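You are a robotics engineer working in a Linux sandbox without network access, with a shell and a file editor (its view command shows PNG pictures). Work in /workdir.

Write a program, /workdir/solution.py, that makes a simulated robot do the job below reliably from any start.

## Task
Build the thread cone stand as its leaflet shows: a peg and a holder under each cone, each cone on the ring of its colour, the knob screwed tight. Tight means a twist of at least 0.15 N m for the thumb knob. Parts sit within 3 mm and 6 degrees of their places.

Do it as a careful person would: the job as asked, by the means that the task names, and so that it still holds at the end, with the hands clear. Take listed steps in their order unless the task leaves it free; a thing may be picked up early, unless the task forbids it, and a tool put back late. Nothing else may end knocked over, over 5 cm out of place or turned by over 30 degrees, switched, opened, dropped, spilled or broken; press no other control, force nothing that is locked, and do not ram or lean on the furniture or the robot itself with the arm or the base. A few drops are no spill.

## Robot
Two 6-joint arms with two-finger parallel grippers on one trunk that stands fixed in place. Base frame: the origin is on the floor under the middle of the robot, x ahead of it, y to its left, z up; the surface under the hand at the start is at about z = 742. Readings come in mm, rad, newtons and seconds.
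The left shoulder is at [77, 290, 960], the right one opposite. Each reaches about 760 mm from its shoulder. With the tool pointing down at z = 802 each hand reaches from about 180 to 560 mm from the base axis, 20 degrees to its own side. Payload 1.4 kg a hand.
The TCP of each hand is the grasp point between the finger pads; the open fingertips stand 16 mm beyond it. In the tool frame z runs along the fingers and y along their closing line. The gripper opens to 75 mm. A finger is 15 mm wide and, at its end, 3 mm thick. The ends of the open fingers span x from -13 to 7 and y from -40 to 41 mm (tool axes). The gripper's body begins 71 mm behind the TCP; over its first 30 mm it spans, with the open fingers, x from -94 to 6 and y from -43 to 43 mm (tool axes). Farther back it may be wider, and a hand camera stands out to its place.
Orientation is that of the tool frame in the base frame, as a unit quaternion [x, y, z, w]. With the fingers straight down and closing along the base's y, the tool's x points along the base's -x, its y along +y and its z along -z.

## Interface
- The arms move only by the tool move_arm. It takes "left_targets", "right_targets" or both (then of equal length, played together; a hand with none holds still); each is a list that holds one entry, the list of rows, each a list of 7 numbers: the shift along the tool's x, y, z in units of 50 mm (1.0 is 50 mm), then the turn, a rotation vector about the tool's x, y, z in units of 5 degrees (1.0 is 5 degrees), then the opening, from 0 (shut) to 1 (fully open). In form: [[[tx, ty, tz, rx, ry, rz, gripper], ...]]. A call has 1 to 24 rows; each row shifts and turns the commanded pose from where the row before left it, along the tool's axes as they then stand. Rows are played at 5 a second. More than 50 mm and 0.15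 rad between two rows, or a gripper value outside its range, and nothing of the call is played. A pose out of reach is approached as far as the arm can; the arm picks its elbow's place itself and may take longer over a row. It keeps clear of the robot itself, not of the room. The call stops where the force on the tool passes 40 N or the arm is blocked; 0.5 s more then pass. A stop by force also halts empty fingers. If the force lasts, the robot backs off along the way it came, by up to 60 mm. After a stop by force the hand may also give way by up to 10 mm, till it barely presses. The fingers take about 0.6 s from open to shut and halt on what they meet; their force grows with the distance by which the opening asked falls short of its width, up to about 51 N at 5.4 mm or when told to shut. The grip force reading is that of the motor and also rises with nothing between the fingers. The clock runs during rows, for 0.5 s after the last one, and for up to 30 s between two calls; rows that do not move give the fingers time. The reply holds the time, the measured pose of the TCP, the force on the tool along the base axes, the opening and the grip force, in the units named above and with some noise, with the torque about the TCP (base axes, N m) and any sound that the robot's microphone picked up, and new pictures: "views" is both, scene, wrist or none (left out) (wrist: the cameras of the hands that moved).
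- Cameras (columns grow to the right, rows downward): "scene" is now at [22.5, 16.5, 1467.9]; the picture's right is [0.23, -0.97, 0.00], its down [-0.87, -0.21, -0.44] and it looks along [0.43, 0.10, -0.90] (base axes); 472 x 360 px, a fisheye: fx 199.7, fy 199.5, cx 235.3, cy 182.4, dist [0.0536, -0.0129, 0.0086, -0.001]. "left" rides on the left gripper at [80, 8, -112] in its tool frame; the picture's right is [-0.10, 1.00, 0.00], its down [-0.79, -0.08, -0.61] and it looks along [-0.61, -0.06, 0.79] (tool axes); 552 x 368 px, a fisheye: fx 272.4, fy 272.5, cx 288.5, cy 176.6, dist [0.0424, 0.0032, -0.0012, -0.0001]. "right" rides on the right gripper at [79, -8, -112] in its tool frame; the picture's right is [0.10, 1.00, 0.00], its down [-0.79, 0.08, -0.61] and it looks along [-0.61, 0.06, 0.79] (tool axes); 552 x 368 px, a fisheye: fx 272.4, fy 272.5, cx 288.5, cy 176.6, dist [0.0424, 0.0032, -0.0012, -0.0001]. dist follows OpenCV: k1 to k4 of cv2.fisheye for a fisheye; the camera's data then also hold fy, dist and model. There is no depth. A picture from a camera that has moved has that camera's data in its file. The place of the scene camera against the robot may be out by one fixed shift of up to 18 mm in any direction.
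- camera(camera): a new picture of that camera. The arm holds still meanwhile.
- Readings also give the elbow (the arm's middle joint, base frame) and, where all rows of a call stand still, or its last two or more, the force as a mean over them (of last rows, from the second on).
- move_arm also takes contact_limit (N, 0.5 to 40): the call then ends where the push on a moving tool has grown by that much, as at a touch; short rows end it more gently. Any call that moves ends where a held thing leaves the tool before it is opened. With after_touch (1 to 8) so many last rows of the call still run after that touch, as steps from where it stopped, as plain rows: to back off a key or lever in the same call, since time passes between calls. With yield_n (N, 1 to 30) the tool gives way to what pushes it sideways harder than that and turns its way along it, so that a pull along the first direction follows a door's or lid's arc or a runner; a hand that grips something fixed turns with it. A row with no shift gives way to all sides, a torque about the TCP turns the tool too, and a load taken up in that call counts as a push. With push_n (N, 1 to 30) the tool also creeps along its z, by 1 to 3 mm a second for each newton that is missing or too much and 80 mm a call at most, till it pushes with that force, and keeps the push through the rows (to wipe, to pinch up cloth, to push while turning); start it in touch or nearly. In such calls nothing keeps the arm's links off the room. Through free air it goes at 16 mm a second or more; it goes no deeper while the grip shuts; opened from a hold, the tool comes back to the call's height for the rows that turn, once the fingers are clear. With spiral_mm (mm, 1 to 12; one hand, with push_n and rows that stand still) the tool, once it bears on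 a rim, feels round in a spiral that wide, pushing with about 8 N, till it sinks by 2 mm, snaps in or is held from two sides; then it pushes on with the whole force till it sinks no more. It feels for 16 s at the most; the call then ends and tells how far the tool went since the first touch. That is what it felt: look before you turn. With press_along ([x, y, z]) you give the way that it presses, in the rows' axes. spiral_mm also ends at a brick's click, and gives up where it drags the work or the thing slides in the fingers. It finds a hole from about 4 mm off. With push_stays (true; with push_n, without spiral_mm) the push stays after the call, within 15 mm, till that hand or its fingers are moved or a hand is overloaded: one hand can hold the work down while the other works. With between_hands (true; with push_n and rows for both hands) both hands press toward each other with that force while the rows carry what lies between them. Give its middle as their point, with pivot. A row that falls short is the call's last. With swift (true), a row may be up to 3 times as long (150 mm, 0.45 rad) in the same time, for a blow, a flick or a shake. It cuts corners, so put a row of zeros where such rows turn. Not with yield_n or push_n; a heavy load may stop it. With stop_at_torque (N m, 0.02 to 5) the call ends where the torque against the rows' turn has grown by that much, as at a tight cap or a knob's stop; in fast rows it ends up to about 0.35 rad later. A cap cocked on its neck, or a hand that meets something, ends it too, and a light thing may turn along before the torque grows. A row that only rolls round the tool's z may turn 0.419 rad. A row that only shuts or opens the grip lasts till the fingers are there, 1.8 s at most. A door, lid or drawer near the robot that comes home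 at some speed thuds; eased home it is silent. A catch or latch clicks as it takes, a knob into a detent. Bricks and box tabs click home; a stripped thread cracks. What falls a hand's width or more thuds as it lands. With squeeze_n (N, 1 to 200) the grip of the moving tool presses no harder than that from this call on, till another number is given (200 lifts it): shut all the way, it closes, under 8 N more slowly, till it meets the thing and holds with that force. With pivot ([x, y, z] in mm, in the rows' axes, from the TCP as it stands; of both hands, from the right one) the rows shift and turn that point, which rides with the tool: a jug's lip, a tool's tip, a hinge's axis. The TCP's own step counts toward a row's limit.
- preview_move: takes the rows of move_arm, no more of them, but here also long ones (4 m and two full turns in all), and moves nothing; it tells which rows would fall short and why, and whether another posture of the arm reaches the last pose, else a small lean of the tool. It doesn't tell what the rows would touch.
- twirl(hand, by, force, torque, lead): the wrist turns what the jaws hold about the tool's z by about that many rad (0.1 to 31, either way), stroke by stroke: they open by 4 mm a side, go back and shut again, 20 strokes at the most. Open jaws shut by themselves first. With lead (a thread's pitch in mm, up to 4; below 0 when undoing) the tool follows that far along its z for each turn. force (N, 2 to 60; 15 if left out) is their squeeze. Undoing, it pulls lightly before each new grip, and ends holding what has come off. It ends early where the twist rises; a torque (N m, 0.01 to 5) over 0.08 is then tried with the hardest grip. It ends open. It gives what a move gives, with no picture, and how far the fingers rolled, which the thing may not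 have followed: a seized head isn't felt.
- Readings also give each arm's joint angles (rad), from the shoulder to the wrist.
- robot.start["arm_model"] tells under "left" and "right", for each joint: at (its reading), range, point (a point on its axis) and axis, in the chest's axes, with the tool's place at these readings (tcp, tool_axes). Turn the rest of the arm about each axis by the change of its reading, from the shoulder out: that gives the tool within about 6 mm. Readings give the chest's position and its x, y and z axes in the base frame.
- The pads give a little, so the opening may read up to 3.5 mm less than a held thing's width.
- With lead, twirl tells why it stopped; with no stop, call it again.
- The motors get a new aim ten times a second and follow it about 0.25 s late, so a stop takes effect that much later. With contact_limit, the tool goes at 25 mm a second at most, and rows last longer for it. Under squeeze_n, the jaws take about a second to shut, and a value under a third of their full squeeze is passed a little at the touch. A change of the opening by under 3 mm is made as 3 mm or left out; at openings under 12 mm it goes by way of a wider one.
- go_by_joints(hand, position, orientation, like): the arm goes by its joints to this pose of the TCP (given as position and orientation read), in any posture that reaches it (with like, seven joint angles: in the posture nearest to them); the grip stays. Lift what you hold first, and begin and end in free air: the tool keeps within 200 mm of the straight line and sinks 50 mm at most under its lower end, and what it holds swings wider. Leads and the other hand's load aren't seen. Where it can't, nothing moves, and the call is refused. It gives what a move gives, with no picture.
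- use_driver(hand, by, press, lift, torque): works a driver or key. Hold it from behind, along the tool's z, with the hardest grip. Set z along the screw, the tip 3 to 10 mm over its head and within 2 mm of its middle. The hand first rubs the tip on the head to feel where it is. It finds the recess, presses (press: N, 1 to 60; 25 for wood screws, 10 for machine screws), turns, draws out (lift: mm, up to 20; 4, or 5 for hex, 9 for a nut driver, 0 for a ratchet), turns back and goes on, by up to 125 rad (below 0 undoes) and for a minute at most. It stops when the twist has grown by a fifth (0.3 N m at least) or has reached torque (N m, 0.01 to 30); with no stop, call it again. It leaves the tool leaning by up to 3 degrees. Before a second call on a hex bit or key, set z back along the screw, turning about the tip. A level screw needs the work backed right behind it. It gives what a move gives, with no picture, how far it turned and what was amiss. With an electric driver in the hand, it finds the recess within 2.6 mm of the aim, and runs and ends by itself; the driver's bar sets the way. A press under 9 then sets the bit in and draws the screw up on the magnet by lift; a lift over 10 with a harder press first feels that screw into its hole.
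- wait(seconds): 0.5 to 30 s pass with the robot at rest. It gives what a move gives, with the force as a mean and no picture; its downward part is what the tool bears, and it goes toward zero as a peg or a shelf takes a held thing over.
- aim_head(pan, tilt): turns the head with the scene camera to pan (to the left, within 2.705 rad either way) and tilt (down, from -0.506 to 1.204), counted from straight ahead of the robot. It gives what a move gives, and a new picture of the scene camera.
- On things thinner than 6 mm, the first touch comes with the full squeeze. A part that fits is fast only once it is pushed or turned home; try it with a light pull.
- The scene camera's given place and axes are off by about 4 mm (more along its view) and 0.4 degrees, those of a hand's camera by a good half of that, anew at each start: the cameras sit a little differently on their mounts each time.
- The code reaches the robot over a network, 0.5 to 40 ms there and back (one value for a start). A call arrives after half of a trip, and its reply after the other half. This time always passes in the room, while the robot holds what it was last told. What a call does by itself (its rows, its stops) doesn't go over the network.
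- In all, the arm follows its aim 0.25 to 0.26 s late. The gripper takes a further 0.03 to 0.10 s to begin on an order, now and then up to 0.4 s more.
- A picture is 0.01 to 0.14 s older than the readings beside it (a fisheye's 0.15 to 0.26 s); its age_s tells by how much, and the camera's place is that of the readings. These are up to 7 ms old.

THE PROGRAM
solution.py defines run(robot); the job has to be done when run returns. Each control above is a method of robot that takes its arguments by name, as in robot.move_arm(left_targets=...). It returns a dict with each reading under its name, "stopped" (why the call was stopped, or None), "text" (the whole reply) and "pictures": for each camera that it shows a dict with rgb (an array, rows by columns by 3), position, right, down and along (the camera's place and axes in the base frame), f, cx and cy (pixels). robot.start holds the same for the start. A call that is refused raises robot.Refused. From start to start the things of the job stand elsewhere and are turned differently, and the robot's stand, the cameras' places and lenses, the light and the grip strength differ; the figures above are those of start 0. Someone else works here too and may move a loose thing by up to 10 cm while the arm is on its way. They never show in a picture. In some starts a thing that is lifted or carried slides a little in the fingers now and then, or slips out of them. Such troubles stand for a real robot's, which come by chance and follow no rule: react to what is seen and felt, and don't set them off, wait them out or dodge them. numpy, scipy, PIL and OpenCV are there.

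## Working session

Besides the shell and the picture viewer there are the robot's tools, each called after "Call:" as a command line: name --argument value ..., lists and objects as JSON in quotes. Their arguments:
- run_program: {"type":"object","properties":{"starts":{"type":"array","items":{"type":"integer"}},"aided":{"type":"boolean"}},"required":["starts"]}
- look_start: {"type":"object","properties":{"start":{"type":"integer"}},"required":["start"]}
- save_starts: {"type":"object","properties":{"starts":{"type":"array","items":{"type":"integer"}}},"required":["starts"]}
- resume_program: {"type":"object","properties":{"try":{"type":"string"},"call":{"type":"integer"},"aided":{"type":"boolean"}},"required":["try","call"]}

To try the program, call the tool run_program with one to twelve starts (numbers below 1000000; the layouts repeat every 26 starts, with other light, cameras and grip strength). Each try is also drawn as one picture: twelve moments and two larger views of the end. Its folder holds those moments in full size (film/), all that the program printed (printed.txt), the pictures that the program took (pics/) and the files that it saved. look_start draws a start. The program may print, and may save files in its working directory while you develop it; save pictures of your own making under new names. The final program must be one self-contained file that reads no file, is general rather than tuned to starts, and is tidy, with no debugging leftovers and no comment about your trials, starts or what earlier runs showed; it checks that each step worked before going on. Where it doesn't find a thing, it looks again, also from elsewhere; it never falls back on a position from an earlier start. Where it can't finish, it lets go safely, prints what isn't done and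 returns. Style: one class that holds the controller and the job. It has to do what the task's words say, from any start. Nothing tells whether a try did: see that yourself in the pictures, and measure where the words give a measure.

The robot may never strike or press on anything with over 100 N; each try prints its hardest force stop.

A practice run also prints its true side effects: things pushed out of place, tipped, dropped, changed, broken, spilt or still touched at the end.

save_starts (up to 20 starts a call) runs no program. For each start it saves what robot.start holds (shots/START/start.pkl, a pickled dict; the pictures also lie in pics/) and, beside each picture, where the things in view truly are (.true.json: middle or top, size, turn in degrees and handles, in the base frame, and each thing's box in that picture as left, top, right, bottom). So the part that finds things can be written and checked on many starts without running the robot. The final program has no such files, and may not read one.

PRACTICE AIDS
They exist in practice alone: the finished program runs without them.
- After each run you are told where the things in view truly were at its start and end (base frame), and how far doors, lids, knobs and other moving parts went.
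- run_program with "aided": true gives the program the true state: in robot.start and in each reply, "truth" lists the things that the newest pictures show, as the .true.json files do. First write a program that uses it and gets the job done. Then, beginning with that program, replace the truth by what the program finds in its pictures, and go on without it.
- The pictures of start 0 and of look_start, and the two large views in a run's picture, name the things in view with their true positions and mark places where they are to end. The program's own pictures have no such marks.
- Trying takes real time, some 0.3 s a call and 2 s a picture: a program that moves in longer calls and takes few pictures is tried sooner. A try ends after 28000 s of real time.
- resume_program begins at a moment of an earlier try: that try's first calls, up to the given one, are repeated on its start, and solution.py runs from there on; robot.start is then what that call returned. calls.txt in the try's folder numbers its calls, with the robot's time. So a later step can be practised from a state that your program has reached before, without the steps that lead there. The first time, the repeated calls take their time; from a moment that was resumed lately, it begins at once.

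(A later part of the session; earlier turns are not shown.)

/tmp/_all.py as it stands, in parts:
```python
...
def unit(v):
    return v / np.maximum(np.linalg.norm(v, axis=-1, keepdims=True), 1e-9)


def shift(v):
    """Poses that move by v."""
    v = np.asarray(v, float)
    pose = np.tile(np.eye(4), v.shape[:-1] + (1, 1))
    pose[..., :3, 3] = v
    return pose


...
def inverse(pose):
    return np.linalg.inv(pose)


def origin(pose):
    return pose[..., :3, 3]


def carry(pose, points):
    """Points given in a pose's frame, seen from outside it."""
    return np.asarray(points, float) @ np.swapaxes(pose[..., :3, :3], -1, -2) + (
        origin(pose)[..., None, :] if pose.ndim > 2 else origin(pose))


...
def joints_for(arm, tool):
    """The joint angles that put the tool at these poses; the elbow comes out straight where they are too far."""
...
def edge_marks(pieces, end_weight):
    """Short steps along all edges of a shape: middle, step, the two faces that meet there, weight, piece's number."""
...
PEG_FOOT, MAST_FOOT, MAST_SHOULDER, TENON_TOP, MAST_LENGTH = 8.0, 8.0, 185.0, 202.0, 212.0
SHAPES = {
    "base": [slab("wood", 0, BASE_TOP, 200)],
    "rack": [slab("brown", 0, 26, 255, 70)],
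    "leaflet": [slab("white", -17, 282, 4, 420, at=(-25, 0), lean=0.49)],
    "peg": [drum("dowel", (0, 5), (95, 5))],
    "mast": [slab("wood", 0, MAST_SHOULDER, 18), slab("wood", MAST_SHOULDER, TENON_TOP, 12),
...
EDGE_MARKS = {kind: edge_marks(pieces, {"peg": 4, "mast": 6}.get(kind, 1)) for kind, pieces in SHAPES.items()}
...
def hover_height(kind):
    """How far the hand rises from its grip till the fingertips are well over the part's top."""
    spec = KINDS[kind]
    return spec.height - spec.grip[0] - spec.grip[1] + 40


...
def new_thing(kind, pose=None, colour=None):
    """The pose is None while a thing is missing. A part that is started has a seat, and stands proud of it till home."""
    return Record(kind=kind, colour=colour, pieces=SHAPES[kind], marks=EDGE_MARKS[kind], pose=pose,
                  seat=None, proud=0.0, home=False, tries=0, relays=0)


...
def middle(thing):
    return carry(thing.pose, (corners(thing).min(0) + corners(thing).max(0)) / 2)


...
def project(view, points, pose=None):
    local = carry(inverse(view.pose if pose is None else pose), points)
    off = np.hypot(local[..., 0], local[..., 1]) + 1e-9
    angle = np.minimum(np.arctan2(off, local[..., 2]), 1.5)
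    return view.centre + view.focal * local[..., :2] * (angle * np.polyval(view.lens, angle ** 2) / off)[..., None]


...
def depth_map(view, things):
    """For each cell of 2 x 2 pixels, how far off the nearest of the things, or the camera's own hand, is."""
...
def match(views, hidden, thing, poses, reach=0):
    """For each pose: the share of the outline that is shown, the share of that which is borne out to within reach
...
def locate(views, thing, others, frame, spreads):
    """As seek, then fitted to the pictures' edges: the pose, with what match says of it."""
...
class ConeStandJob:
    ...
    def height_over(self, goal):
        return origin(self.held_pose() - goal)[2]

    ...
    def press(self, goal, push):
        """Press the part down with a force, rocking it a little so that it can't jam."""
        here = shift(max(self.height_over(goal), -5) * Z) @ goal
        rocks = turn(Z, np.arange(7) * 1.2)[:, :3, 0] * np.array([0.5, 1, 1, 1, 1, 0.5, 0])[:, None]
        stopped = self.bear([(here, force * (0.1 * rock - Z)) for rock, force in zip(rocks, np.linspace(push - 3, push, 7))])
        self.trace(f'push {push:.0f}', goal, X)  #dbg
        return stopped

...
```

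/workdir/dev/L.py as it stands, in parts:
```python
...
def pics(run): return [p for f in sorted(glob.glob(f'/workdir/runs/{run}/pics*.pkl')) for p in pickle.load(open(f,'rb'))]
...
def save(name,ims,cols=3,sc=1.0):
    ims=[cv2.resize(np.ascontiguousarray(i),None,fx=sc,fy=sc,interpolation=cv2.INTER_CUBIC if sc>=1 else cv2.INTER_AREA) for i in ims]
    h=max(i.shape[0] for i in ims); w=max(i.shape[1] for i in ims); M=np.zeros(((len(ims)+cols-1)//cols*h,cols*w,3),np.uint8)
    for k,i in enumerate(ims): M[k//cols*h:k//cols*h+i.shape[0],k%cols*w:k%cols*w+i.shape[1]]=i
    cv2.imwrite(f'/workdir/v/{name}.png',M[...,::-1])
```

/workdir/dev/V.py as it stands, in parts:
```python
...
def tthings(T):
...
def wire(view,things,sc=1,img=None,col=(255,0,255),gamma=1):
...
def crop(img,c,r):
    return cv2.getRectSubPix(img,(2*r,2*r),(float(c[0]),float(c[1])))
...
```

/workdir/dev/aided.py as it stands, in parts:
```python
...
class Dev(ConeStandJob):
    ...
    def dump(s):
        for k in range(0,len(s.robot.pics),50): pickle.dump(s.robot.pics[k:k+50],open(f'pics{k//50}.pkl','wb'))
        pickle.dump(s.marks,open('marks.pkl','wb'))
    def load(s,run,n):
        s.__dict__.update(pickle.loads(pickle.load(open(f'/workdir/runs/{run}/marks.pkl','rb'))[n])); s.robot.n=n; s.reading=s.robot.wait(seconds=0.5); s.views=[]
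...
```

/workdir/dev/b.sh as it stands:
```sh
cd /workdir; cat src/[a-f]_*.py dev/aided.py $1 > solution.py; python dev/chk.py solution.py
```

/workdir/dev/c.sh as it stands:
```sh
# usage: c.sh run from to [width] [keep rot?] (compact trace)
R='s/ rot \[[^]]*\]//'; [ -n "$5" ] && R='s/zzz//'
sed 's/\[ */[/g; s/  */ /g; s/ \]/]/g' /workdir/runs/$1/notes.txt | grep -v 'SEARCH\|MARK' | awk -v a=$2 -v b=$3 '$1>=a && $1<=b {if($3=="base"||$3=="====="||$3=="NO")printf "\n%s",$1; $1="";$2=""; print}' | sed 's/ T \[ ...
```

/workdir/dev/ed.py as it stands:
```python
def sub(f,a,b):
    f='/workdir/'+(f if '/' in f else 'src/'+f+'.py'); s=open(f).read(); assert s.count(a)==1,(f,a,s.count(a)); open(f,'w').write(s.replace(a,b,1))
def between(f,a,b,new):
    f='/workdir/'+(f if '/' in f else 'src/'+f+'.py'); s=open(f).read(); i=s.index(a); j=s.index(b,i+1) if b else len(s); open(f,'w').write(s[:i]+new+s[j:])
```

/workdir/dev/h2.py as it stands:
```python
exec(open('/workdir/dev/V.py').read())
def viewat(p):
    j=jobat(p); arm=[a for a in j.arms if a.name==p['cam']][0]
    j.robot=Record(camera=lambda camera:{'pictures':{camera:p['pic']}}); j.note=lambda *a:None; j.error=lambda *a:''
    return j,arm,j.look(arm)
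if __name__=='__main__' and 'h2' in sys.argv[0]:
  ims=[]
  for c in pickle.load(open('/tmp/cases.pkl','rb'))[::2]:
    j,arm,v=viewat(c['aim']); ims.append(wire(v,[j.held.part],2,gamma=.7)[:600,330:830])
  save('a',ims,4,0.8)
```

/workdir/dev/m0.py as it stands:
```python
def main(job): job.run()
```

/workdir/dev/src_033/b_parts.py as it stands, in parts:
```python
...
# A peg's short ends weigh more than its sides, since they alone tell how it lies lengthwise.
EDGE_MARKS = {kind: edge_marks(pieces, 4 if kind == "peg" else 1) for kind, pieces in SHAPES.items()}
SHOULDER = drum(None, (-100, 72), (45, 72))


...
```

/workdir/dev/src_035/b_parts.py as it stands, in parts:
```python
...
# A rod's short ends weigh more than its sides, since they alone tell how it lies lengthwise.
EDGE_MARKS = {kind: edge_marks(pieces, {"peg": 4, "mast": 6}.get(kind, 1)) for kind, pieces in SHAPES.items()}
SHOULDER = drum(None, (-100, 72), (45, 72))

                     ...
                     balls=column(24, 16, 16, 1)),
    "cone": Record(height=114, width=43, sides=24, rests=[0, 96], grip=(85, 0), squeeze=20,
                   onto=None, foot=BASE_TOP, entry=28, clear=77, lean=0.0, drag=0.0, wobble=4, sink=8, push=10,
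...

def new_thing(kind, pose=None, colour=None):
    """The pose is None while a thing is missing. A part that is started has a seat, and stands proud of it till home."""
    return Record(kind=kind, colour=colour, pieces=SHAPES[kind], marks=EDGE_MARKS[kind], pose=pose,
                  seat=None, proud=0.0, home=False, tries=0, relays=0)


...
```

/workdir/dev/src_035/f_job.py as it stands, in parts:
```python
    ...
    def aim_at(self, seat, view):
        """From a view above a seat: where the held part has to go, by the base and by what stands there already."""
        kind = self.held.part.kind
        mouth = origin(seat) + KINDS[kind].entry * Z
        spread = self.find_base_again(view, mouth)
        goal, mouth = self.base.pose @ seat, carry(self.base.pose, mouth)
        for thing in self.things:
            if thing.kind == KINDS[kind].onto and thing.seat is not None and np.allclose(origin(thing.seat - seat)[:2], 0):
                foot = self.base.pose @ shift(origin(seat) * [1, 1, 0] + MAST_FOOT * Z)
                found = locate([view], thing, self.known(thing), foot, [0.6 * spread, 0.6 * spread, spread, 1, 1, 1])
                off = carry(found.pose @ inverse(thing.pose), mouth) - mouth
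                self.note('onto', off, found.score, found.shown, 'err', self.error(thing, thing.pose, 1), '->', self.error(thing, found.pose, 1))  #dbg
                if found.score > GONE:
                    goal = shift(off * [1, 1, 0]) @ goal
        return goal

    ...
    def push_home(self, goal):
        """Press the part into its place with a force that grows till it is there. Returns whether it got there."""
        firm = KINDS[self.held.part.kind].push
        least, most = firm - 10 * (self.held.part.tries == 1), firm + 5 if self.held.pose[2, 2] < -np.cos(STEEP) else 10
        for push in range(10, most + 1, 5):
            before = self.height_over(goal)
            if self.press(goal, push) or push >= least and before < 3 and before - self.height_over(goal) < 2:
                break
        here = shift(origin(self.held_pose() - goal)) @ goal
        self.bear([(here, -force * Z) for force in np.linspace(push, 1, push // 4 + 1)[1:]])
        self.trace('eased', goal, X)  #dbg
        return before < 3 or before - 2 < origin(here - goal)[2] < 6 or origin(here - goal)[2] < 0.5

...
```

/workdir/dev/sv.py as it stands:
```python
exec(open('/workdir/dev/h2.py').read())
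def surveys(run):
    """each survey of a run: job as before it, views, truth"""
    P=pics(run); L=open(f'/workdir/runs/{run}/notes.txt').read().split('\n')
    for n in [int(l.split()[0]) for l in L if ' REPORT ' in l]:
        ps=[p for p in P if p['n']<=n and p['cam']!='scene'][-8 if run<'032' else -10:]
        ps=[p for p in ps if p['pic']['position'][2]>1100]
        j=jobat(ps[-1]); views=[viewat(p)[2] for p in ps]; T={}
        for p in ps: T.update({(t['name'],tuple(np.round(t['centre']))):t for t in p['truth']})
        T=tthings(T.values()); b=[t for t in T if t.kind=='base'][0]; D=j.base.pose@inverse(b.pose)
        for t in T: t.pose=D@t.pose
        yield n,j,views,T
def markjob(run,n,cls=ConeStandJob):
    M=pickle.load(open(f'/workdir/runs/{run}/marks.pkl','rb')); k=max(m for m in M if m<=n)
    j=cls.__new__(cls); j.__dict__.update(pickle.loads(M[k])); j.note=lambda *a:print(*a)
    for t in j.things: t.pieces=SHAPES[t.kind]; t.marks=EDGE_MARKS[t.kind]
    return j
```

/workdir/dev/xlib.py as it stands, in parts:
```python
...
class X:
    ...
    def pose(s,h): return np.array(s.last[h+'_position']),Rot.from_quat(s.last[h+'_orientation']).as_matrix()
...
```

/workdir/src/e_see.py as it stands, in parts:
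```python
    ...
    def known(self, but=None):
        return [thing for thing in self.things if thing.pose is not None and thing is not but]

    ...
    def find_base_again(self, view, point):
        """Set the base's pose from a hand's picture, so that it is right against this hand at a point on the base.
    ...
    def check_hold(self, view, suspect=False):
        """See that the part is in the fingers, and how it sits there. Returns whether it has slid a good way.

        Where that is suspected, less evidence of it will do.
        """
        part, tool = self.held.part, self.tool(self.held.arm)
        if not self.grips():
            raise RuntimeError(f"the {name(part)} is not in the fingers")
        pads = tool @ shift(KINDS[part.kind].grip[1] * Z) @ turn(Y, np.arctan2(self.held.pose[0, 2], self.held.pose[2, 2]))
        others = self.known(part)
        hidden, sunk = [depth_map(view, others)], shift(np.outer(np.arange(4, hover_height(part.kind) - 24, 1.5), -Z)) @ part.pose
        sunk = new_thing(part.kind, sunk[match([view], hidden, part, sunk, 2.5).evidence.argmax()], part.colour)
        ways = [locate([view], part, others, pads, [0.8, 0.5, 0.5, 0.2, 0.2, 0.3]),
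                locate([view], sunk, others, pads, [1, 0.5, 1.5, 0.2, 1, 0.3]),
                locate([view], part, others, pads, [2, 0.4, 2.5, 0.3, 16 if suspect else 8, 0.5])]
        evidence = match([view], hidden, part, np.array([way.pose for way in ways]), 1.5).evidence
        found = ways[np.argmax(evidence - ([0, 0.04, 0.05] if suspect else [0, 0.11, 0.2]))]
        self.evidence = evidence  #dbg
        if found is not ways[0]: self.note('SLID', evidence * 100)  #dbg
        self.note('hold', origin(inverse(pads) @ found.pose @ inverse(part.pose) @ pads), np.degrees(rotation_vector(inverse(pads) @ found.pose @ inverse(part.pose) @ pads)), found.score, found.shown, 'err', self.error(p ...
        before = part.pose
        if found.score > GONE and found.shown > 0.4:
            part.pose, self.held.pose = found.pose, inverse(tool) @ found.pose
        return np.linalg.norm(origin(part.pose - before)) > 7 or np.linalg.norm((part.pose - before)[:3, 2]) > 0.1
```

```bash
cd /workdir; cat dev/p3.py; grep -n "===== cross" runs/035_start120/notes.txt; sh dev/c.sh 035_start120 $(grep "===== cross" runs/035_start120/notes.txt | awk '{print $1, $1+85}') 110 | grep -v '^$' | sed 's/drag [0-9.]* \[[^]]*\]; drag [0-9.]* \[[^]]*\]; drag/drag/g'
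```

```text
exec(open('/workdir/dev/h2.py').read())
ims=[]
for a in sys.argv[1:]:
  run,ns=a.split(':'); run=os.path.basename(glob.glob('/workdir/runs/'+run.replace('_','_start'))[0])
  for p in pics(run):
    if p['n'] in eval(ns+','):
      j,arm,v=viewat(p); im=wire(v,j.known(),1,gamma=.7); cv2.putText(im,f"{run[9:]} {p['n']}",(3,14),0,.5,(255,255,0)); ims.append(im)
save('a',ims,2)
333: 468  828.4 ===== cross right 35.00 41.72 [ 449.9 -303.5  742. ] None
468 base 0.12 0.09 [-0.8 1.6 0.2] [0 -0 0]; VERIFY red cone 0.00 [-0.7 0.4 -0.3] 0.92 1.00 true [1 -1 0] tilt 0 base [444 63 745] -80;
468 ===== cross right 35.00 41.72 [449.9 -303.5 742] None; inspect [-1.5 -1.4 -0.3] 0.81 0.97 err [-2.2 -0.8 -0.5] tilt 0/0; gripped [-0.7 -0.5 0] 27.40 49.90; hold [0.5 0.2 0.5] [0.1 -0 -0] 0.82 0.87 err [-3.1 -1 -0.2] tilt 0.6/1 -> [-2.6 -0.6 0.3] tilt 0.6/1 gap 27.; bring cross 30.50 [-1 -0.2 0]; hold [0 -0 -0] [-0 -0.1 -0.1] 0.78 0.87 err [-0.3 -1.3 -1] tilt 0.1/0 -> [-0.3 -1.3 -1] tilt 0.1/0 gap 27.40;
477 NO BASE 0.00 0.00; onto [-5.5 -2.7 -5.4] 0.81 0.68 err [0 -0 -0] tilt 0/0 -> [-3.1 -1.9 -5.4] tilt 1.5/0; hover [-1.1 0.9 16.1]; MISSED; hold [-0 -0 0] [-0 0 -0] 0.78 0.87 err [0.3 -1.4 -0.4] tilt 0.5/0 -> [0.3 -1.4 -0.4] tilt 0.5/0 gap 27.40;
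483 NO BASE 0.00 0.00; onto [-2.6 -2.4 -3.4] 0.70 0.69 err [0 -0 -0] tilt 0/0 -> [-1.5 -1.9 -3.4] tilt 0.8/0; hover [-0.6 0.9 15.9]; MISSED; hold [0 0 -0] [-0 0 -0] 0.77 0.87 err [0.7 -1.1 -0] tilt 0.5/0 -> [0.8 -1.1 -0] tilt 0.5/0 gap 27.40;
490 NO BASE 0.00 0.00; onto [-5.5 -3.1 -5.2] 0.81 0.69 err [0 -0 -0] tilt 0/0 -> [-3 -2.6 -5.2] tilt 1.5/0; hover [-1.3 -0.9 15.4]; MISSED; hold [-0 0 0] [-0 0 0] 0.78 0.87 err [0.4 -1.7 -0.4] tilt 0.4/0 -> [0.4 -1.7 -0.4] tilt 0.4/0 gap 27.40;
497 NO BASE 0.00 0.00; onto [-3.3 -2.4 -3.6] 0.76 0.69 err [0 -0 -0] tilt 0/0 -> [-1.7 -2 -3.6] tilt 0.9/0; hover [-0.7 -0.7 14.9]; hover [-0.3 0.5 5.8]; touch [-0.2 0.6 -1.7] F [1.5 1.4 3.3]; drag 1.6 [8.8 -5.4 -5.9]; upright [-0.6 -1.6 -14.8]; push 10 [1.2 2.1 1.7] F [0.8 0.4 9.6]; eased [1.5 1.1 2.1] F [3.7 4 0.6];
515 NO BASE 0.00 0.00; VERIFY cross 0.00 [-1.1 -0.4 -0.2] 0.81 0.99 true [-0 0 0] tilt 0 base [444 63 745] -80;
515 ===== knob left 20.00 41.56 [566.6 427.7 742] None; inspect [1.9 2.3 0.3] 0.88 1.00 err [3 1.4 0.8] tilt 0/0; gripped [1.5 0.2 -0.2] 28.80 50.00; hold [1.3 -0.1 0.5] [-0 0 -0] 0.90 0.84 err [1.9 0.3 0.4] tilt 0.6/0 -> [3.3 0.4 0.9] tilt 0.6/0 gap 28.80; bring knob 30.81 [-1 -0.2 0]; hold [0.2 0 -0.1] [-0 0 0] 0.91 0.82 err [0.5 1.4 0.4] tilt 0.2/0 -> [0.7 1.4 0.3] tilt 0.2/0 gap 28.80;
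525 base 0.20 0.15 [0.1 1.1 0.4] [-0 -0 -0.1]; onto [-0.5 -0.5 0.2] 0.70 0.97 err [-0 0 -0] tilt 0/0 -> [-0.4 -0.5 0.2] tilt 0.2/0; hover [-0.6 -0.2 4.9]; touch [-4.5 0.6 -0.6] F [-0.4 -0.1 1.3]; drag 1.6 [9.3 -1.7 0.3]; drag 2.2 [12.4 2.4 0.1]; drag 2.2 [12.6 -1 0.7]; drag 2.2 [12 1.4 0.1]; upright [9.5 -0.7 -2.6]; push 4 [5.3 0.5 6.6] F [0.9 -0.7 3.6]; turned [0.3 -7.1 6.5] F [7.1 -4.1 3.5];
544 NO BASE 0.07 0.02; VERIFY knob 6.51 [-2 -0.7 7.3] 0.89 1.00 true [-0 0 5.5] tilt 0 base [444 63 745] -80; VERIFY knob 6.51 [-2 -0.5 7.5] 0.89 1.00 true [-0 0 5.5] tilt 0 base [444 63 745] -80;
544 ===== FINISH knob left 30.00 71.60;
546 NO BASE 0.00 0.00; VERIFY knob 7.49 [-5.5 -2.3 -7.8] 0.74 1.00 true [-0 0 5.5] tilt 0 base [444 63 745] -80; VERIFY knob 7.49 [-0.9 -0.7 5.9] 0.62 1.00 true [-0 0 5.5] tilt 0 base [444 63 745] -80; gripped [1.2 -0.3 1.7] 29.20 12.30; turned [-0.8 1.1 6.1] F [-2.2 0.2 1.6];
```

```bash
cd /workdir; cat > dev/q3.py <<'E'
exec(open('/workdir/dev/h2.py').read())
import re
# dataset of mast fits: 'onto' for the cross, inspect of the mast, verify of the mast
cases=[]
for r in sorted(glob.glob('/workdir/runs/03[1-9]*')+glob.glob('/workdir/runs/04*')):
    run=os.path.basename(r)
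    if not glob.glob(r+'/pics0.pkl'): continue
    kind=None; want={}
    for l in open(r+'/notes.txt'):
        w=l.split()
        if len(w)<3: continue
        if w[2]=='=====' : kind=w[3]
        if w[2]=='onto' and kind=='cross': want[int(w[0])]='onto'
        if w[2]=='inspect' and kind=='mast': want[int(w[0])]='inspect'
    for p in pics(run):
        if p['n'] in want and p['truth']: cases.append((run,want[p['n']],p))
pickle.dump(cases,open('/tmp/mast.pkl','wb')); print(len(cases))
E
python dev/q3.py
cat > dev/q4.py <<'E'
exec(open('/workdir/dev/h2.py').read())
ims=[]
for run,tag,p in pickle.load(open('/tmp/mast.pkl','rb')):
    if (run,p['n']) in [('035_start120',477),('037_start115',514),('037_start115',520)] or run=='035_start120' and tag=='inspect':
        j,arm,v=viewat(p); m=[t for t in j.things if t.kind=='mast'][0]
        im=wire(v,[m],2,gamma=.7); c=project(v,carry(m.pose,150*Z))*2; im=crop(im,c,230); cv2.putText(im,f"{run[9:]} {p['n']}",(3,14),0,.5,(255,255,0)); ims.append(im)
save('a',ims,2)
E
rm -f v/a.png; python dev/q4.py
```

```text
57
```

View /workdir/v/a.png

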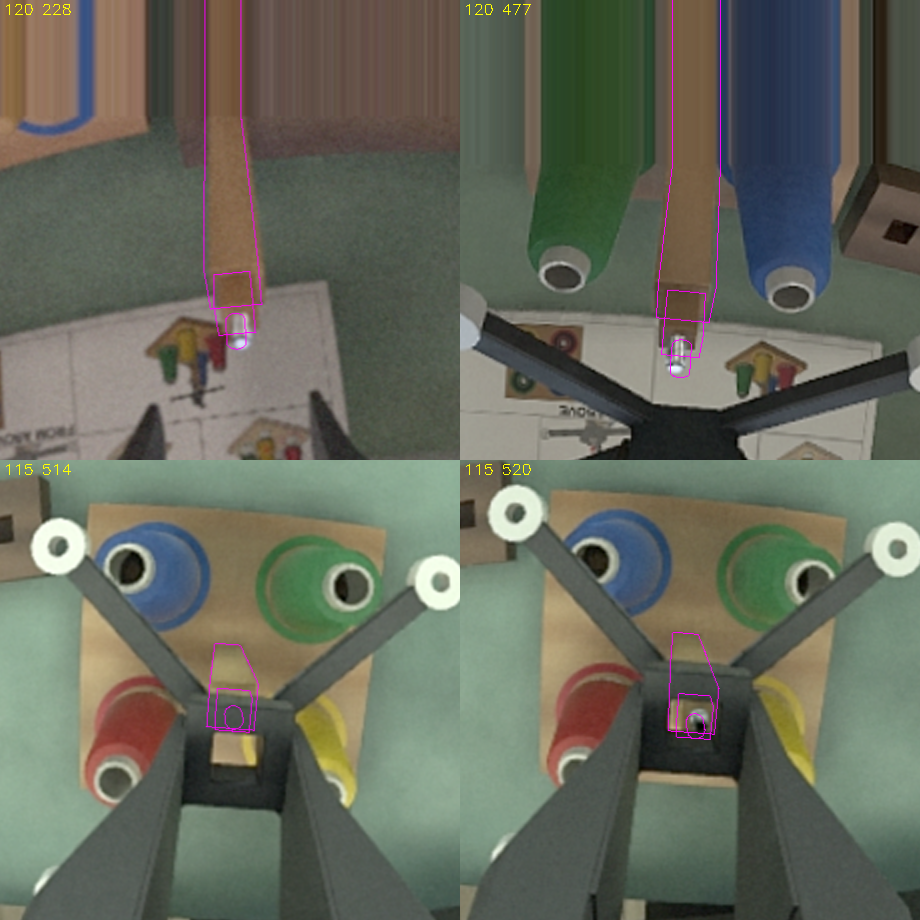

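```bash
cd /workdir; cat > dev/q5.py <<'E'
exec(open('/workdir/dev/h2.py').read())
R={}
M={w:edge_marks(SHAPES['mast'],w) for w in (1,3,6)}
for run,tag,p in pickle.load(open('/tmp/mast.pkl','rb')):
    if tag!=sys.argv[1]: continue
    j,arm,v=viewat(p); m=[t for t in j.things if t.kind=='mast'][0]
    T=tthings(p['truth']); b=[t for t in T if t.kind=='base']; u=[t for t in T if t.kind=='mast']
    if not u: continue
    if tag=='onto':
        mouth=np.array([0,0,210.])
        try: spread=j.find_base_again(v,mouth)
        except RuntimeError: continue
        mouth=carry(j.base.pose,mouth); foot=j.base.pose@shift(MAST_FOOT*Z)
        for w in M:
            m.marks=M[w]
            for nm,s in dict(old=[.6*spread,.6*spread,spread,1,1,1],new=[.6*spread,.6*spread,.7,.4,.4,1],n2=[.5*spread,.5*spread,.5,.25,.25,1]).items():
                f=locate([v],m,j.known(m),foot,s); R.setdefault((w,nm),[]).append(np.r_[carry(f.pose@inverse(m.pose),mouth)-mouth])
    else:
        D=j.base.pose@inverse(b[0].pose) if b else j.drift
        for w in M:
            m.marks=M[w]
            for nm,s in dict(old=[4.5,4.5,2.5,0,0,2],new=[4.5,4.5,1.2,0,0,2]).items():
                f=locate([v],m,j.known(m),shift(middle(m)),s); e=carry(f.pose,106*Z)-carry(D,u[0].t['centre'])
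                a=unit((middle(m)-origin(v.pose))*[1,1,0]); R.setdefault((w,nm),[]).append([e@a,e@np.cross(Z,a),e[2]])
for k,e in R.items(): e=np.array(e); print(k,len(e),'mean',e.mean(0),'sd',e.std(0),'max',np.abs(e).max(0))
E
python dev/q5.py onto > /tmp/a.txt & python dev/q5.py inspect; wait; cat /tmp/a.txt
```

```text
(1, 'old') 25 mean [ 0.   0.8 -1.8] sd [1.3 1.8 0.7] max [4.1 4.8 3.2]
(1, 'new') 25 mean [-0.7  0.8 -1.3] sd [1.5 1.8 0.5] max [3.7 4.8 2.9]
(3, 'old') 25 mean [-0.4  0.7 -1.9] sd [2.6 1.8 0.7] max [11.1  5.5  3.2]
(3, 'new') 25 mean [-1.3  0.7 -1.3] sd [3.  1.9 0.5] max [13.8  5.7  2.9]
(6, 'old') 25 mean [-0.9  0.7 -2.4] sd [2.6 1.9 1.4] max [9.1 5.8 6.4]
(6, 'new') 25 mean [-2.   0.7 -1.4] sd [3.6 1.8 0.6] max [15.   5.5  2.9]
(1, 'old') 32 mean [-0.7 -0.1 -0.5] sd [0.9 1.  0.6] max [2.5 2.1 1.8]
(1, 'new') 32 mean [-0.8 -0.2 -0.2] sd [0.7 1.  0.1] max [1.9 2.3 0.5]
(1, 'n2') 32 mean [-0.6 -0.1 -0.2] sd [0.6 1.  0.1] max [1.6 2.3 0.4]
(3, 'old') 32 mean [-1.1 -0.2 -0.8] sd [1.3 1.1 1.3] max [5.3 2.6 5.3]
(3, 'new') 32 mean [-1.  -0.2 -0.3] sd [0.9 1.  0.2] max [3.8 2.4 0.6]
(3, 'n2') 32 mean [-0.9 -0.2 -0.2] sd [0.8 1.  0.1] max [2.1 2.4 0.5]
(6, 'old') 32 mean [-0.8 -0.3 -0.8] sd [3.1 1.1 1.5] max [14.3  3.1  5.4]
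(6, 'new') 32 mean [-0.9 -0.2 -0.3] sd [0.8 1.  0.2] max [2.3 2.4 0.6]
(6, 'n2') 32 mean [-0.9 -0.2 -0.2] sd [0.8 1.  0.2] max [2.4 2.4 0.5]
```

```bash
cd /workdir; cat > /tmp/e1.py <<'E'
exec(open('/workdir/dev/ed.py').read())
sub('b_parts','''EDGE_MARKS = {kind: edge_marks(pieces, {"peg": 4, "mast": 6}.get(kind, 1)) for kind, pieces in SHAPES.items()}
''','''EDGE_MARKS = {kind: edge_marks(pieces, 4 if kind == "peg" else 1) for kind, pieces in SHAPES.items()}
HELD_MARKS = {**EDGE_MARKS, "mast": edge_marks(SHAPES["mast"], 6)}
''')
between('e_see','        others = self.known(part)\n        hidden, sunk','        found = ways[np.argmax','''        others, still, sunk = self.known(part), *(new_thing(part.kind, part.pose, part.colour, HELD_MARKS) for _ in range(2))
        hidden, lower = [depth_map(view, others)], shift(np.outer(np.arange(4, hover_height(part.kind) - 24, 1.5), -Z)) @ part.pose
        sunk.pose = lower[match([view], hidden, sunk, lower, 2.5).evidence.argmax()]
        ways = [locate([view], still, others, pads, [0.8, 0.5, 0.5, 0.2, 0.2, 0.3]),
                locate([view], sunk, others, pads, [1, 0.5, 1.5, 0.2, 1, 0.3]),
                locate([view], still, others, pads, [2, 0.4, 2.5, 0.3, 16 if suspect else 8, 0.5])]
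        evidence = match([view], hidden, still, np.array([way.pose for way in ways]), 1.5).evidence
''')
sub('b_parts','def new_thing(kind, pose=None, colour=None):','def new_thing(kind, pose=None, colour=None, marks=EDGE_MARKS):')
sub('b_parts','marks=EDGE_MARKS[kind], pose','marks=marks[kind], pose')
sub('f_job','[0.6 * spread, 0.6 * spread, spread, 1, 1, 1]','[0.6 * spread] * 3 + [0.7, 0.7, 1]')
sub('b_parts','grip=(85, 0), squeeze=20,','grip=(85, 0), squeeze=200,')
E
python /tmp/e1.py; sh dev/b.sh dev/m0.py; sh dev/c.sh 035_start118 118 182 120 | grep -v '^$' | sed 's/drag [0-9.]* \[[^]]*\]; drag [0-9.]* \[[^]]*\]; drag/drag/g'; grep -n -i "stopped" runs/035_start122/notes.txt runs/035_start118/notes.txt| cut -c1-330
```

```text
unused time
 push 25 [-0.9 2.9 -0.9] F [5.6 2.4 11.9]; TEXT ["right hand out of reach approached as far as the arm can: row 2 (row 2: the arm would meet the robot's body; sh; push 30 [1 2.3 -1.6] F [2 0.2 19.7]; eased [4.8 2.1 3.8] F [1.6 -0.4 -4.1];
126 base 0.14 0.12 [2.2 1.8 0.1] [-0 -0 -0]; VERIFY peg 0.00 [0.6 -0.9 -0.6] 0.97 1.00 true [0.9 -1.4 0.5] tilt 2 base [336 -107 748] -4;
126 ===== peg left 60.00 35.67 [524.3 -1.1 748] blue; inspect [-0.6 0.6 -0.4] 0.88 0.53 err [-3.2 3 -0.9] tilt 0/0; gripped [-1.7 0 -0.6] 8.90 58.20; hold [1.9 -0.2 0.6] [0.1 -0.1 -0] 0.93 1.00 err [-1.6 2.4 -0.6] tilt 0.3/0 -> [-1.1 0.6 -0] tilt 0.2/0 gap 8.80; bring peg 32.52 [0.4 -0.9 0]; hold [0.9 0 0.1] [0.1 -0 -0] 0.88 1.00 err [-1.8 -1.6 -1.9] tilt 0.3/0 -> [-1.4 -2.4 -1.8] tilt 0.5/0 gap 8.80;
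139 base 0.41 0.67 [-0.5 -0.5 -1] [0.1 0.1 0.9]; hover [-5.1 0.3 4.5]; touch [-6.8 -0.9 0.7] F [-1.3 0.9 3.4]; drag 1.6 [3.8 0.3 -0.4]; drag 2 [6.5 -2.5 0.7]; drag 2.2 [8.5 2.7 2.8]; upright [2.4 0.1 -1.2]; push 6 [-0.2 -3.3 17.1] F [2.2 -2.1 2.7]; push 9 [-1.6 -3.4 16.3] F [1.7 -1.8 4]; pull [7.7 -10.6 30.8] F [-0.8 -0.1 -1.7]; MISSED; hold [-0.1 -0 -0] [-0.1 0 -0] 0.89 1.00 err [1.6 -1 -0.3] tilt 0.5/1 -> [1.5 -0.9 -0.3] tilt 0.5/1 gap 8.80;
155 base 0.49 0.77 [1 0.5 -0.8] [0 0.1 0.1]; hover [-5.4 -0.3 6]; touch [-5.4 1.5 0.7] F [-1 0.7 3]; drag 1.6 [-0.5 0.3 -1.7]; drag 2 [-0.4 0.7 -2.1]; drag 2.2 [0 0.8 -2.2]; upright [0 1.8 -5.3]; push 6 [-0.6 -2.3 11.7] F [-0.1 -0.5 3.9]; push 9 [-2.5 -3.6 10.1] F [2.6 -3.7 5.8]; pull [0.5 -0.3 8.4] F [0.1 0 -1.9]; push 10 [-2.8 -3 4.5] F [1.3 -1.3 7.4]; eased [-0.9 -1.5 4.3] F [2 -1.9 0.5];
177 base 0.33 0.50 [0.6 1.6 -1] [0.2 0.1 0]; VERIFY peg 4.30 [-0 0.1 4.9] 0.96 1.00 true [-0.8 0.4 5.5] tilt 1 base [336 -107 748] -4; VERIFY peg 4.30 [-0 0.1 4.9] 0.96 1.00 true [-0.8 0.4 5.5] tilt 1 base [336 -107 748] -4;
177 ===== FINISH peg right 10.00 32.57;
180 base 0.70 0.70 [-1 -0.3 -0.4] [0.1 -0 -0]; VERIFY peg 4.93 [-0.1 0.2 1.4] 0.79 1.00 true [-0.8 0.4 5.5] tilt 1 base [336 -107 748] -4; VERIFY peg 4.93 [-0.2 0.1 4.6] 0.79 1.00 true [-0.8 0.4 5.5] tilt 1 base [336 -107 748] -4;
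runs/035_start122/notes.txt:89: 124  268.1    TEXT ['stopped in row 7 (right hand): the force on the tool passed its limit at 50 N (the readings are from after the stop); the commanded pose is now the measured one']
runs/035_start118/notes.txt:247: 340  626.8    TEXT ['stopped in row 8 (left hand): the force on the tool passed its limit at 49 N (the readings are from after the stop); the commanded pose is now the measured one']
```

```bash
cd /workdir; grep -h "out of reach" runs/03[3-7]*/notes.txt | cut -c1-420 | head -8;  grep -c "out of reach" runs/03[1-7]*/notes.txt | grep -v ':0'; sh dev/c.sh 035_start118 98 126 150 1| grep -v '^$' | sed 's/drag [^;]*; drag [^;]*; drag/drag/g'; echo; sh dev/c.sh 035_start118 322 348 150 1| grep -v '^$' | sed 's/drag [^;]*; drag [^;]*; drag/drag/g'; echo;  sh dev/c.sh 035_start122 118 132 150 1| grep -v '^$'
```

```text
 307  569.2    TEXT ["right hand out of reach, approached as far as the arm can: row 4 (row 4: the arm would meet the robot's body; short by 4.0 mm and 0.017 rad)"]
 308  570.0    TEXT ["right hand out of reach, approached as far as the arm can: row 1 (row 1: the arm would meet the robot's body; short by 6.0 mm and 0.017 rad)"]
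 414  772.7    TEXT ["right hand out of reach, approached as far as the arm can: row 4 (row 4: the arm would meet the robot's body; short by 10.0 mm and 0.035 rad)"]
 472  883.9    TEXT ['right hand out of reach, approached as far as the arm can: row 1 (row 1: joint 4 at its end (1 is at the shoulder); short by 8.0 mm and 0.0 rad)']
 119  250.0    TEXT ["right hand out of reach, approached as far as the arm can: row 2 (row 2: the arm would meet the robot's body; short by 13.0 mm and 0.052 rad)"]
 527  946.0    TEXT ['right hand out of reach, approached as far as the arm can: row 7 (row 7: joint 4 at its end (1 is at the shoulder); short by 4.0 mm and 0.0 rad)']
runs/032_start101/notes.txt:1
runs/032_start87/notes.txt:3
runs/034_start111/notes.txt:2
runs/034_start117/notes.txt:2
runs/035_start118/notes.txt:1
runs/035_start124/notes.txt:1
 hold [1.7 0.1 -0.4] [0.1 -0.2 -0] 0.97 1.00 err [0 -2.8 -0] tilt 0.6/1 -> [1.1 -1.3 -0.5] tilt 0.5/1 gap 8.90; bring peg 32.88 [0.9 0.4 -0]; hold [1.1 0 -0.7] [0 -0.2 0] 0.96 1.00 err [0.4 0.3 -1] tilt 0.2/0 -> [1.5 0.9 -1.6] tilt 0.4/0 gap 8.90;
101 base 0.53 0.50 [-0.8 -0.1 -0] [-0.1 0.1 0.1]; hover [-6.6 -0 3.5] rot [-5.4 11.4 0]; touch [-7.8 -0.1 -0.3] rot [-5.5 11.7 0] F [0 0.8 1.1]; drag 1.6 [12.6 -2.2 1.8] rot [-4.7 9.3 -0.3]; upright [7.5 -1.1 -0.2] rot [0.3 -1.2 -0.2]; push 6 [2.4 1 16.5] rot [0.3 -0.3 0.1] F [1.4 0.2 2.3]; push 9 [2 1.7 14.8] rot [0.2 -0.2 -0] F [2.2 0.4 4.3]; pull [2.5 -0.2 15] rot [0.1 -0.3 -0] F [0.3 0.1 -5.8]; push 10 [1.8 1.8 13] rot [0.1 -0.3 -0.1] F [-0.3 0.6 6.1]; push 15 [1.6 2 10.7] rot [0.3 -0.2 -0.2] F [4 0 7.7]; push 20 [1.5 2 7] rot [0.3 -0.1 -0] F [3.3 0.7 11.3]; push 25 [-0.9 2.9 -0.9] rot [0.2 0.3 0.1] F [5.6 2.4 11.9]; TEXT ["right hand out of reach approached as far as the arm can: row 2 (row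 2: the arm would meet the robot's body; short by 13 mm and 0.052 rad)"]; push 30 [1 2.3 -1.6] rot [0.3 -0.1 -0.1] F [2 0.2 19.7]; eased [4.8 2.1 3.8] rot [0.2 -0.9 -0.2] F [1.6 -0.4 -4.1];
126 base 0.14 0.12 [2.2 1.8 0.1] [-0 -0 -0]; VERIFY peg 0.00 [0.6 -0.9 -0.6] 0.97 1.00 true [0.9 -1.4 0.5] tilt 2 base [336 -107 748] -4;
126 ===== peg left 60.00 35.67 [524.3 -1.1 748] blue;

 hold [-1 -0 -0.8] [0 -0.1 -0] 0.91 0.94 err [-2 2.2 1.5] tilt 1.2/1 -> [-2.9 2.5 0.6] tilt 1.1/1 gap 41.20; bring holder 24.52 [-0.4 0.9 0]; hold [-0.3 0 0.2] [0 -0.2 0] 0.96 0.95 err [-0.8 2.2 -1.9] tilt 0.1/0 -> [-0.9 2.4 -1.7] tilt 0.3/0 gap 41.20;
324 base 0.63 0.59 [-0.8 1.1 -0.4] [0 0.1 -0.1]; onto [-1.1 1.5 -0.2] 0.72 0.76 err [0.8 0.5 -0.5] tilt 0/0 -> [0.2 1.3 -0.7] tilt 1.1/0; hover [-2.6 -0.2 4.9] rot [-11.3 -5.7 0.1]; touch [-5.2 -0.8 -0.8] rot [-11.3 -5 -0.2] F [-0.1 -1.5 2.5]; drag 1.6 [0.5 0.6 -0.6] rot [-11.3 -6 0.2]; drag 2.2 [4.7 -2.6 -2.5] rot [-11.8 -5.7 -0.5]; drag 2.2 [4.1 1.5 -3.1] rot [-11.3 -6.1 0.1]; upright [-3.9 -0.9 -12.5] rot [0.9 1 0.2]; slid [0.3 -0.2 5.3] rot [-0.9 -0.5 0] F [1.9 -1 1.1]; push 10 [-1.9 -1.6 1.5] rot [-0.4 0.2 -0.2] F [1.8 -1.4 7.3]; TEXT ['stopped in row 8 (left hand): the force on the tool passed its limit at 49 N (the readings are from after the stop); the commanded pose is no; push 15 [-5 -2.2 1.5] rot [-0.9 1.2 -0.5] F [-0.4 0.5 2]; eased [-6.4 -0.7 0.5] rot [0.2 0.1 0.1] F [0.1 -0.4 2.1];
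346 base 0.44 0.52 [0.3 -4.2 0.1] [0 -0 4.2]; VERIFY holder 0.00 [-0.1 0.1 -0.3] 0.86 0.89 true [0 0 0] tilt 0 base [335 -110 748] 0;
346 ===== holder right 45.00 39.27 [439.7 182.7 742] red;

 gripped [1.2 -0.4 1.6] 8.70 55.10; push 10 [0.4 1.4 -1.4] rot [0.3 0.1 0.3] F [-0.1 -0.1 8.3]; push 15 [0.1 2 -1.9] rot [0.1 0.2 0.2] F [-3.9 -2.4 13.6]; push 20 [0.1 0.9 -1.9] rot [0.1 0.1 0.2] F [-1.3 0.2 18]; push 25 [-1.6 -0.8 -4] rot [0.2 0.2 0.1] F [-1.3 -1 23.6]; push 30 [-3 -0.5 -9.2] rot [-0.4 0.7 0.3] F [-0.6 0 28.7]; TEXT ['stopped in row 7 (right hand): the force on the tool passed its limit at 50 N (the readings are from after the stop); the commanded pose is n; push 35 [-5.9 -4.2 -15.1] rot [-0.8 1.3 0.1] F [0.2 -0.4 3.9]; eased [-4.8 -1.2 -15] rot [0.2 -0.3 0.3] F [1.9 0.3 1.8];
130 base 0.84 0.78 [-0.4 0.9 0.5] [-0 0 0.1]; VERIFY peg 0.00 [-0.4 0.4 -2.4] 0.89 1.00 true [-1.6 -0.5 0.5] tilt 2 base [447 30 761] 9;
130 ===== peg left 10.00 43.56 [531.4 346.5 748] red;
```

```bash
cd /workdir; cat > /tmp/e1.py <<'E'
exec(open('/workdir/dev/ed.py').read())
sub('f_job','''                found = locate([view], thing, self.known(thing), foot, [0.6 * spread] * 3 + [0.7, 0.7, 1])
''','''                tilt = 1 if thing.kind == "peg" else 0.5
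                found = locate([view], thing, self.known(thing), foot, [0.6 * spread] * 3 + [tilt, tilt, 1])
''')
sub('f_job','''            if self.press(goal, push) or push >= least and before < 3 and before - self.height_over(goal) < 2:
                break
''','''            stopped, height = self.press(goal, push), self.height_over(goal)
            if stopped or height < -6 or push >= least and before < 3 and before - height < 2:
                break
''')
E
python /tmp/e1.py; sh dev/b.sh dev/m0.py; cat > /tmp/t.py <<'E'
exec(open('/workdir/dev/sv.py').read())
for n in (338,339,340):
    j=markjob('035_start118',n); a=j.held.arm
    print(joints_for(a.given,a.aim).round(2).tolist(), origin(a.aim), (a.lag*100), j.held.pose[2,2])
E
python /tmp/t.py; grep -E "^ 3(3[89]|4[01]) " runs/035_start118/notes.txt | cut -c1-200
```

```text
unused time
[0.99, 0.46, 2.23, -0.18, 1.44, -0.13] [269.1 -49.5 786.1] [-0.5 -0.3  1.1 -0.2 -0.9 -0.4] -0.8226416560545167
[0.99, 0.51, 2.24, -0.06, 1.44, -0.12] [246.2 -14.8 754.1] [-0.5 -0.3  1.1 -0.2 -0.9 -0.4] -0.8226416560545167
[1.0, 0.46, 2.2, -0.19, 1.42, -0.12] [271.2 -61.8 791.9] [0. 0. 0. 0. 0. 0.] -0.8226416560545167
 338  622.5    slid [ 0.3 -0.2  5.3] rot [-0.9 -0.5  0. ] F [1.9, -1.0, 1.1] T [-0.04, 0.03, -0.02]
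 339  624.6    push 10 [-1.9 -1.6  1.5] rot [-0.4  0.2 -0.2] F [1.8, -1.4, 7.3] T [-0.02, 0.0, 0.0]
 340  626.8    TEXT ['stopped in row 8 (left hand): the force on the tool passed its limit at 49 N (the readings are from after the stop); the commanded pose is now the measured one']
 340  626.8    push 15 [-5.  -2.2  1.5] rot [-0.9  1.2 -0.5] F [-0.4, 0.5, 2.0] T [-0.09, 0.0, -0.04]
 341  628.4    eased [-6.4 -0.7  0.5] rot [0.2 0.1 0.1] F [0.1, -0.4, 2.1] T [-0.05, 0.0, 0.02]
```

```bash
cd /workdir; cat > /tmp/e1.py <<'E'
exec(open('/workdir/dev/ed.py').read())
sub('f_job','''            if stopped or height < -6 or push >= least and before < 3 and before - height < 2:
''','''            if stopped or height < (-6 if firm > 10 else 3) or push >= least and before < 3 and before - height < 2:
''')
E
python /tmp/e1.py; sh dev/b.sh dev/m0.py
```

```text
unused time
```

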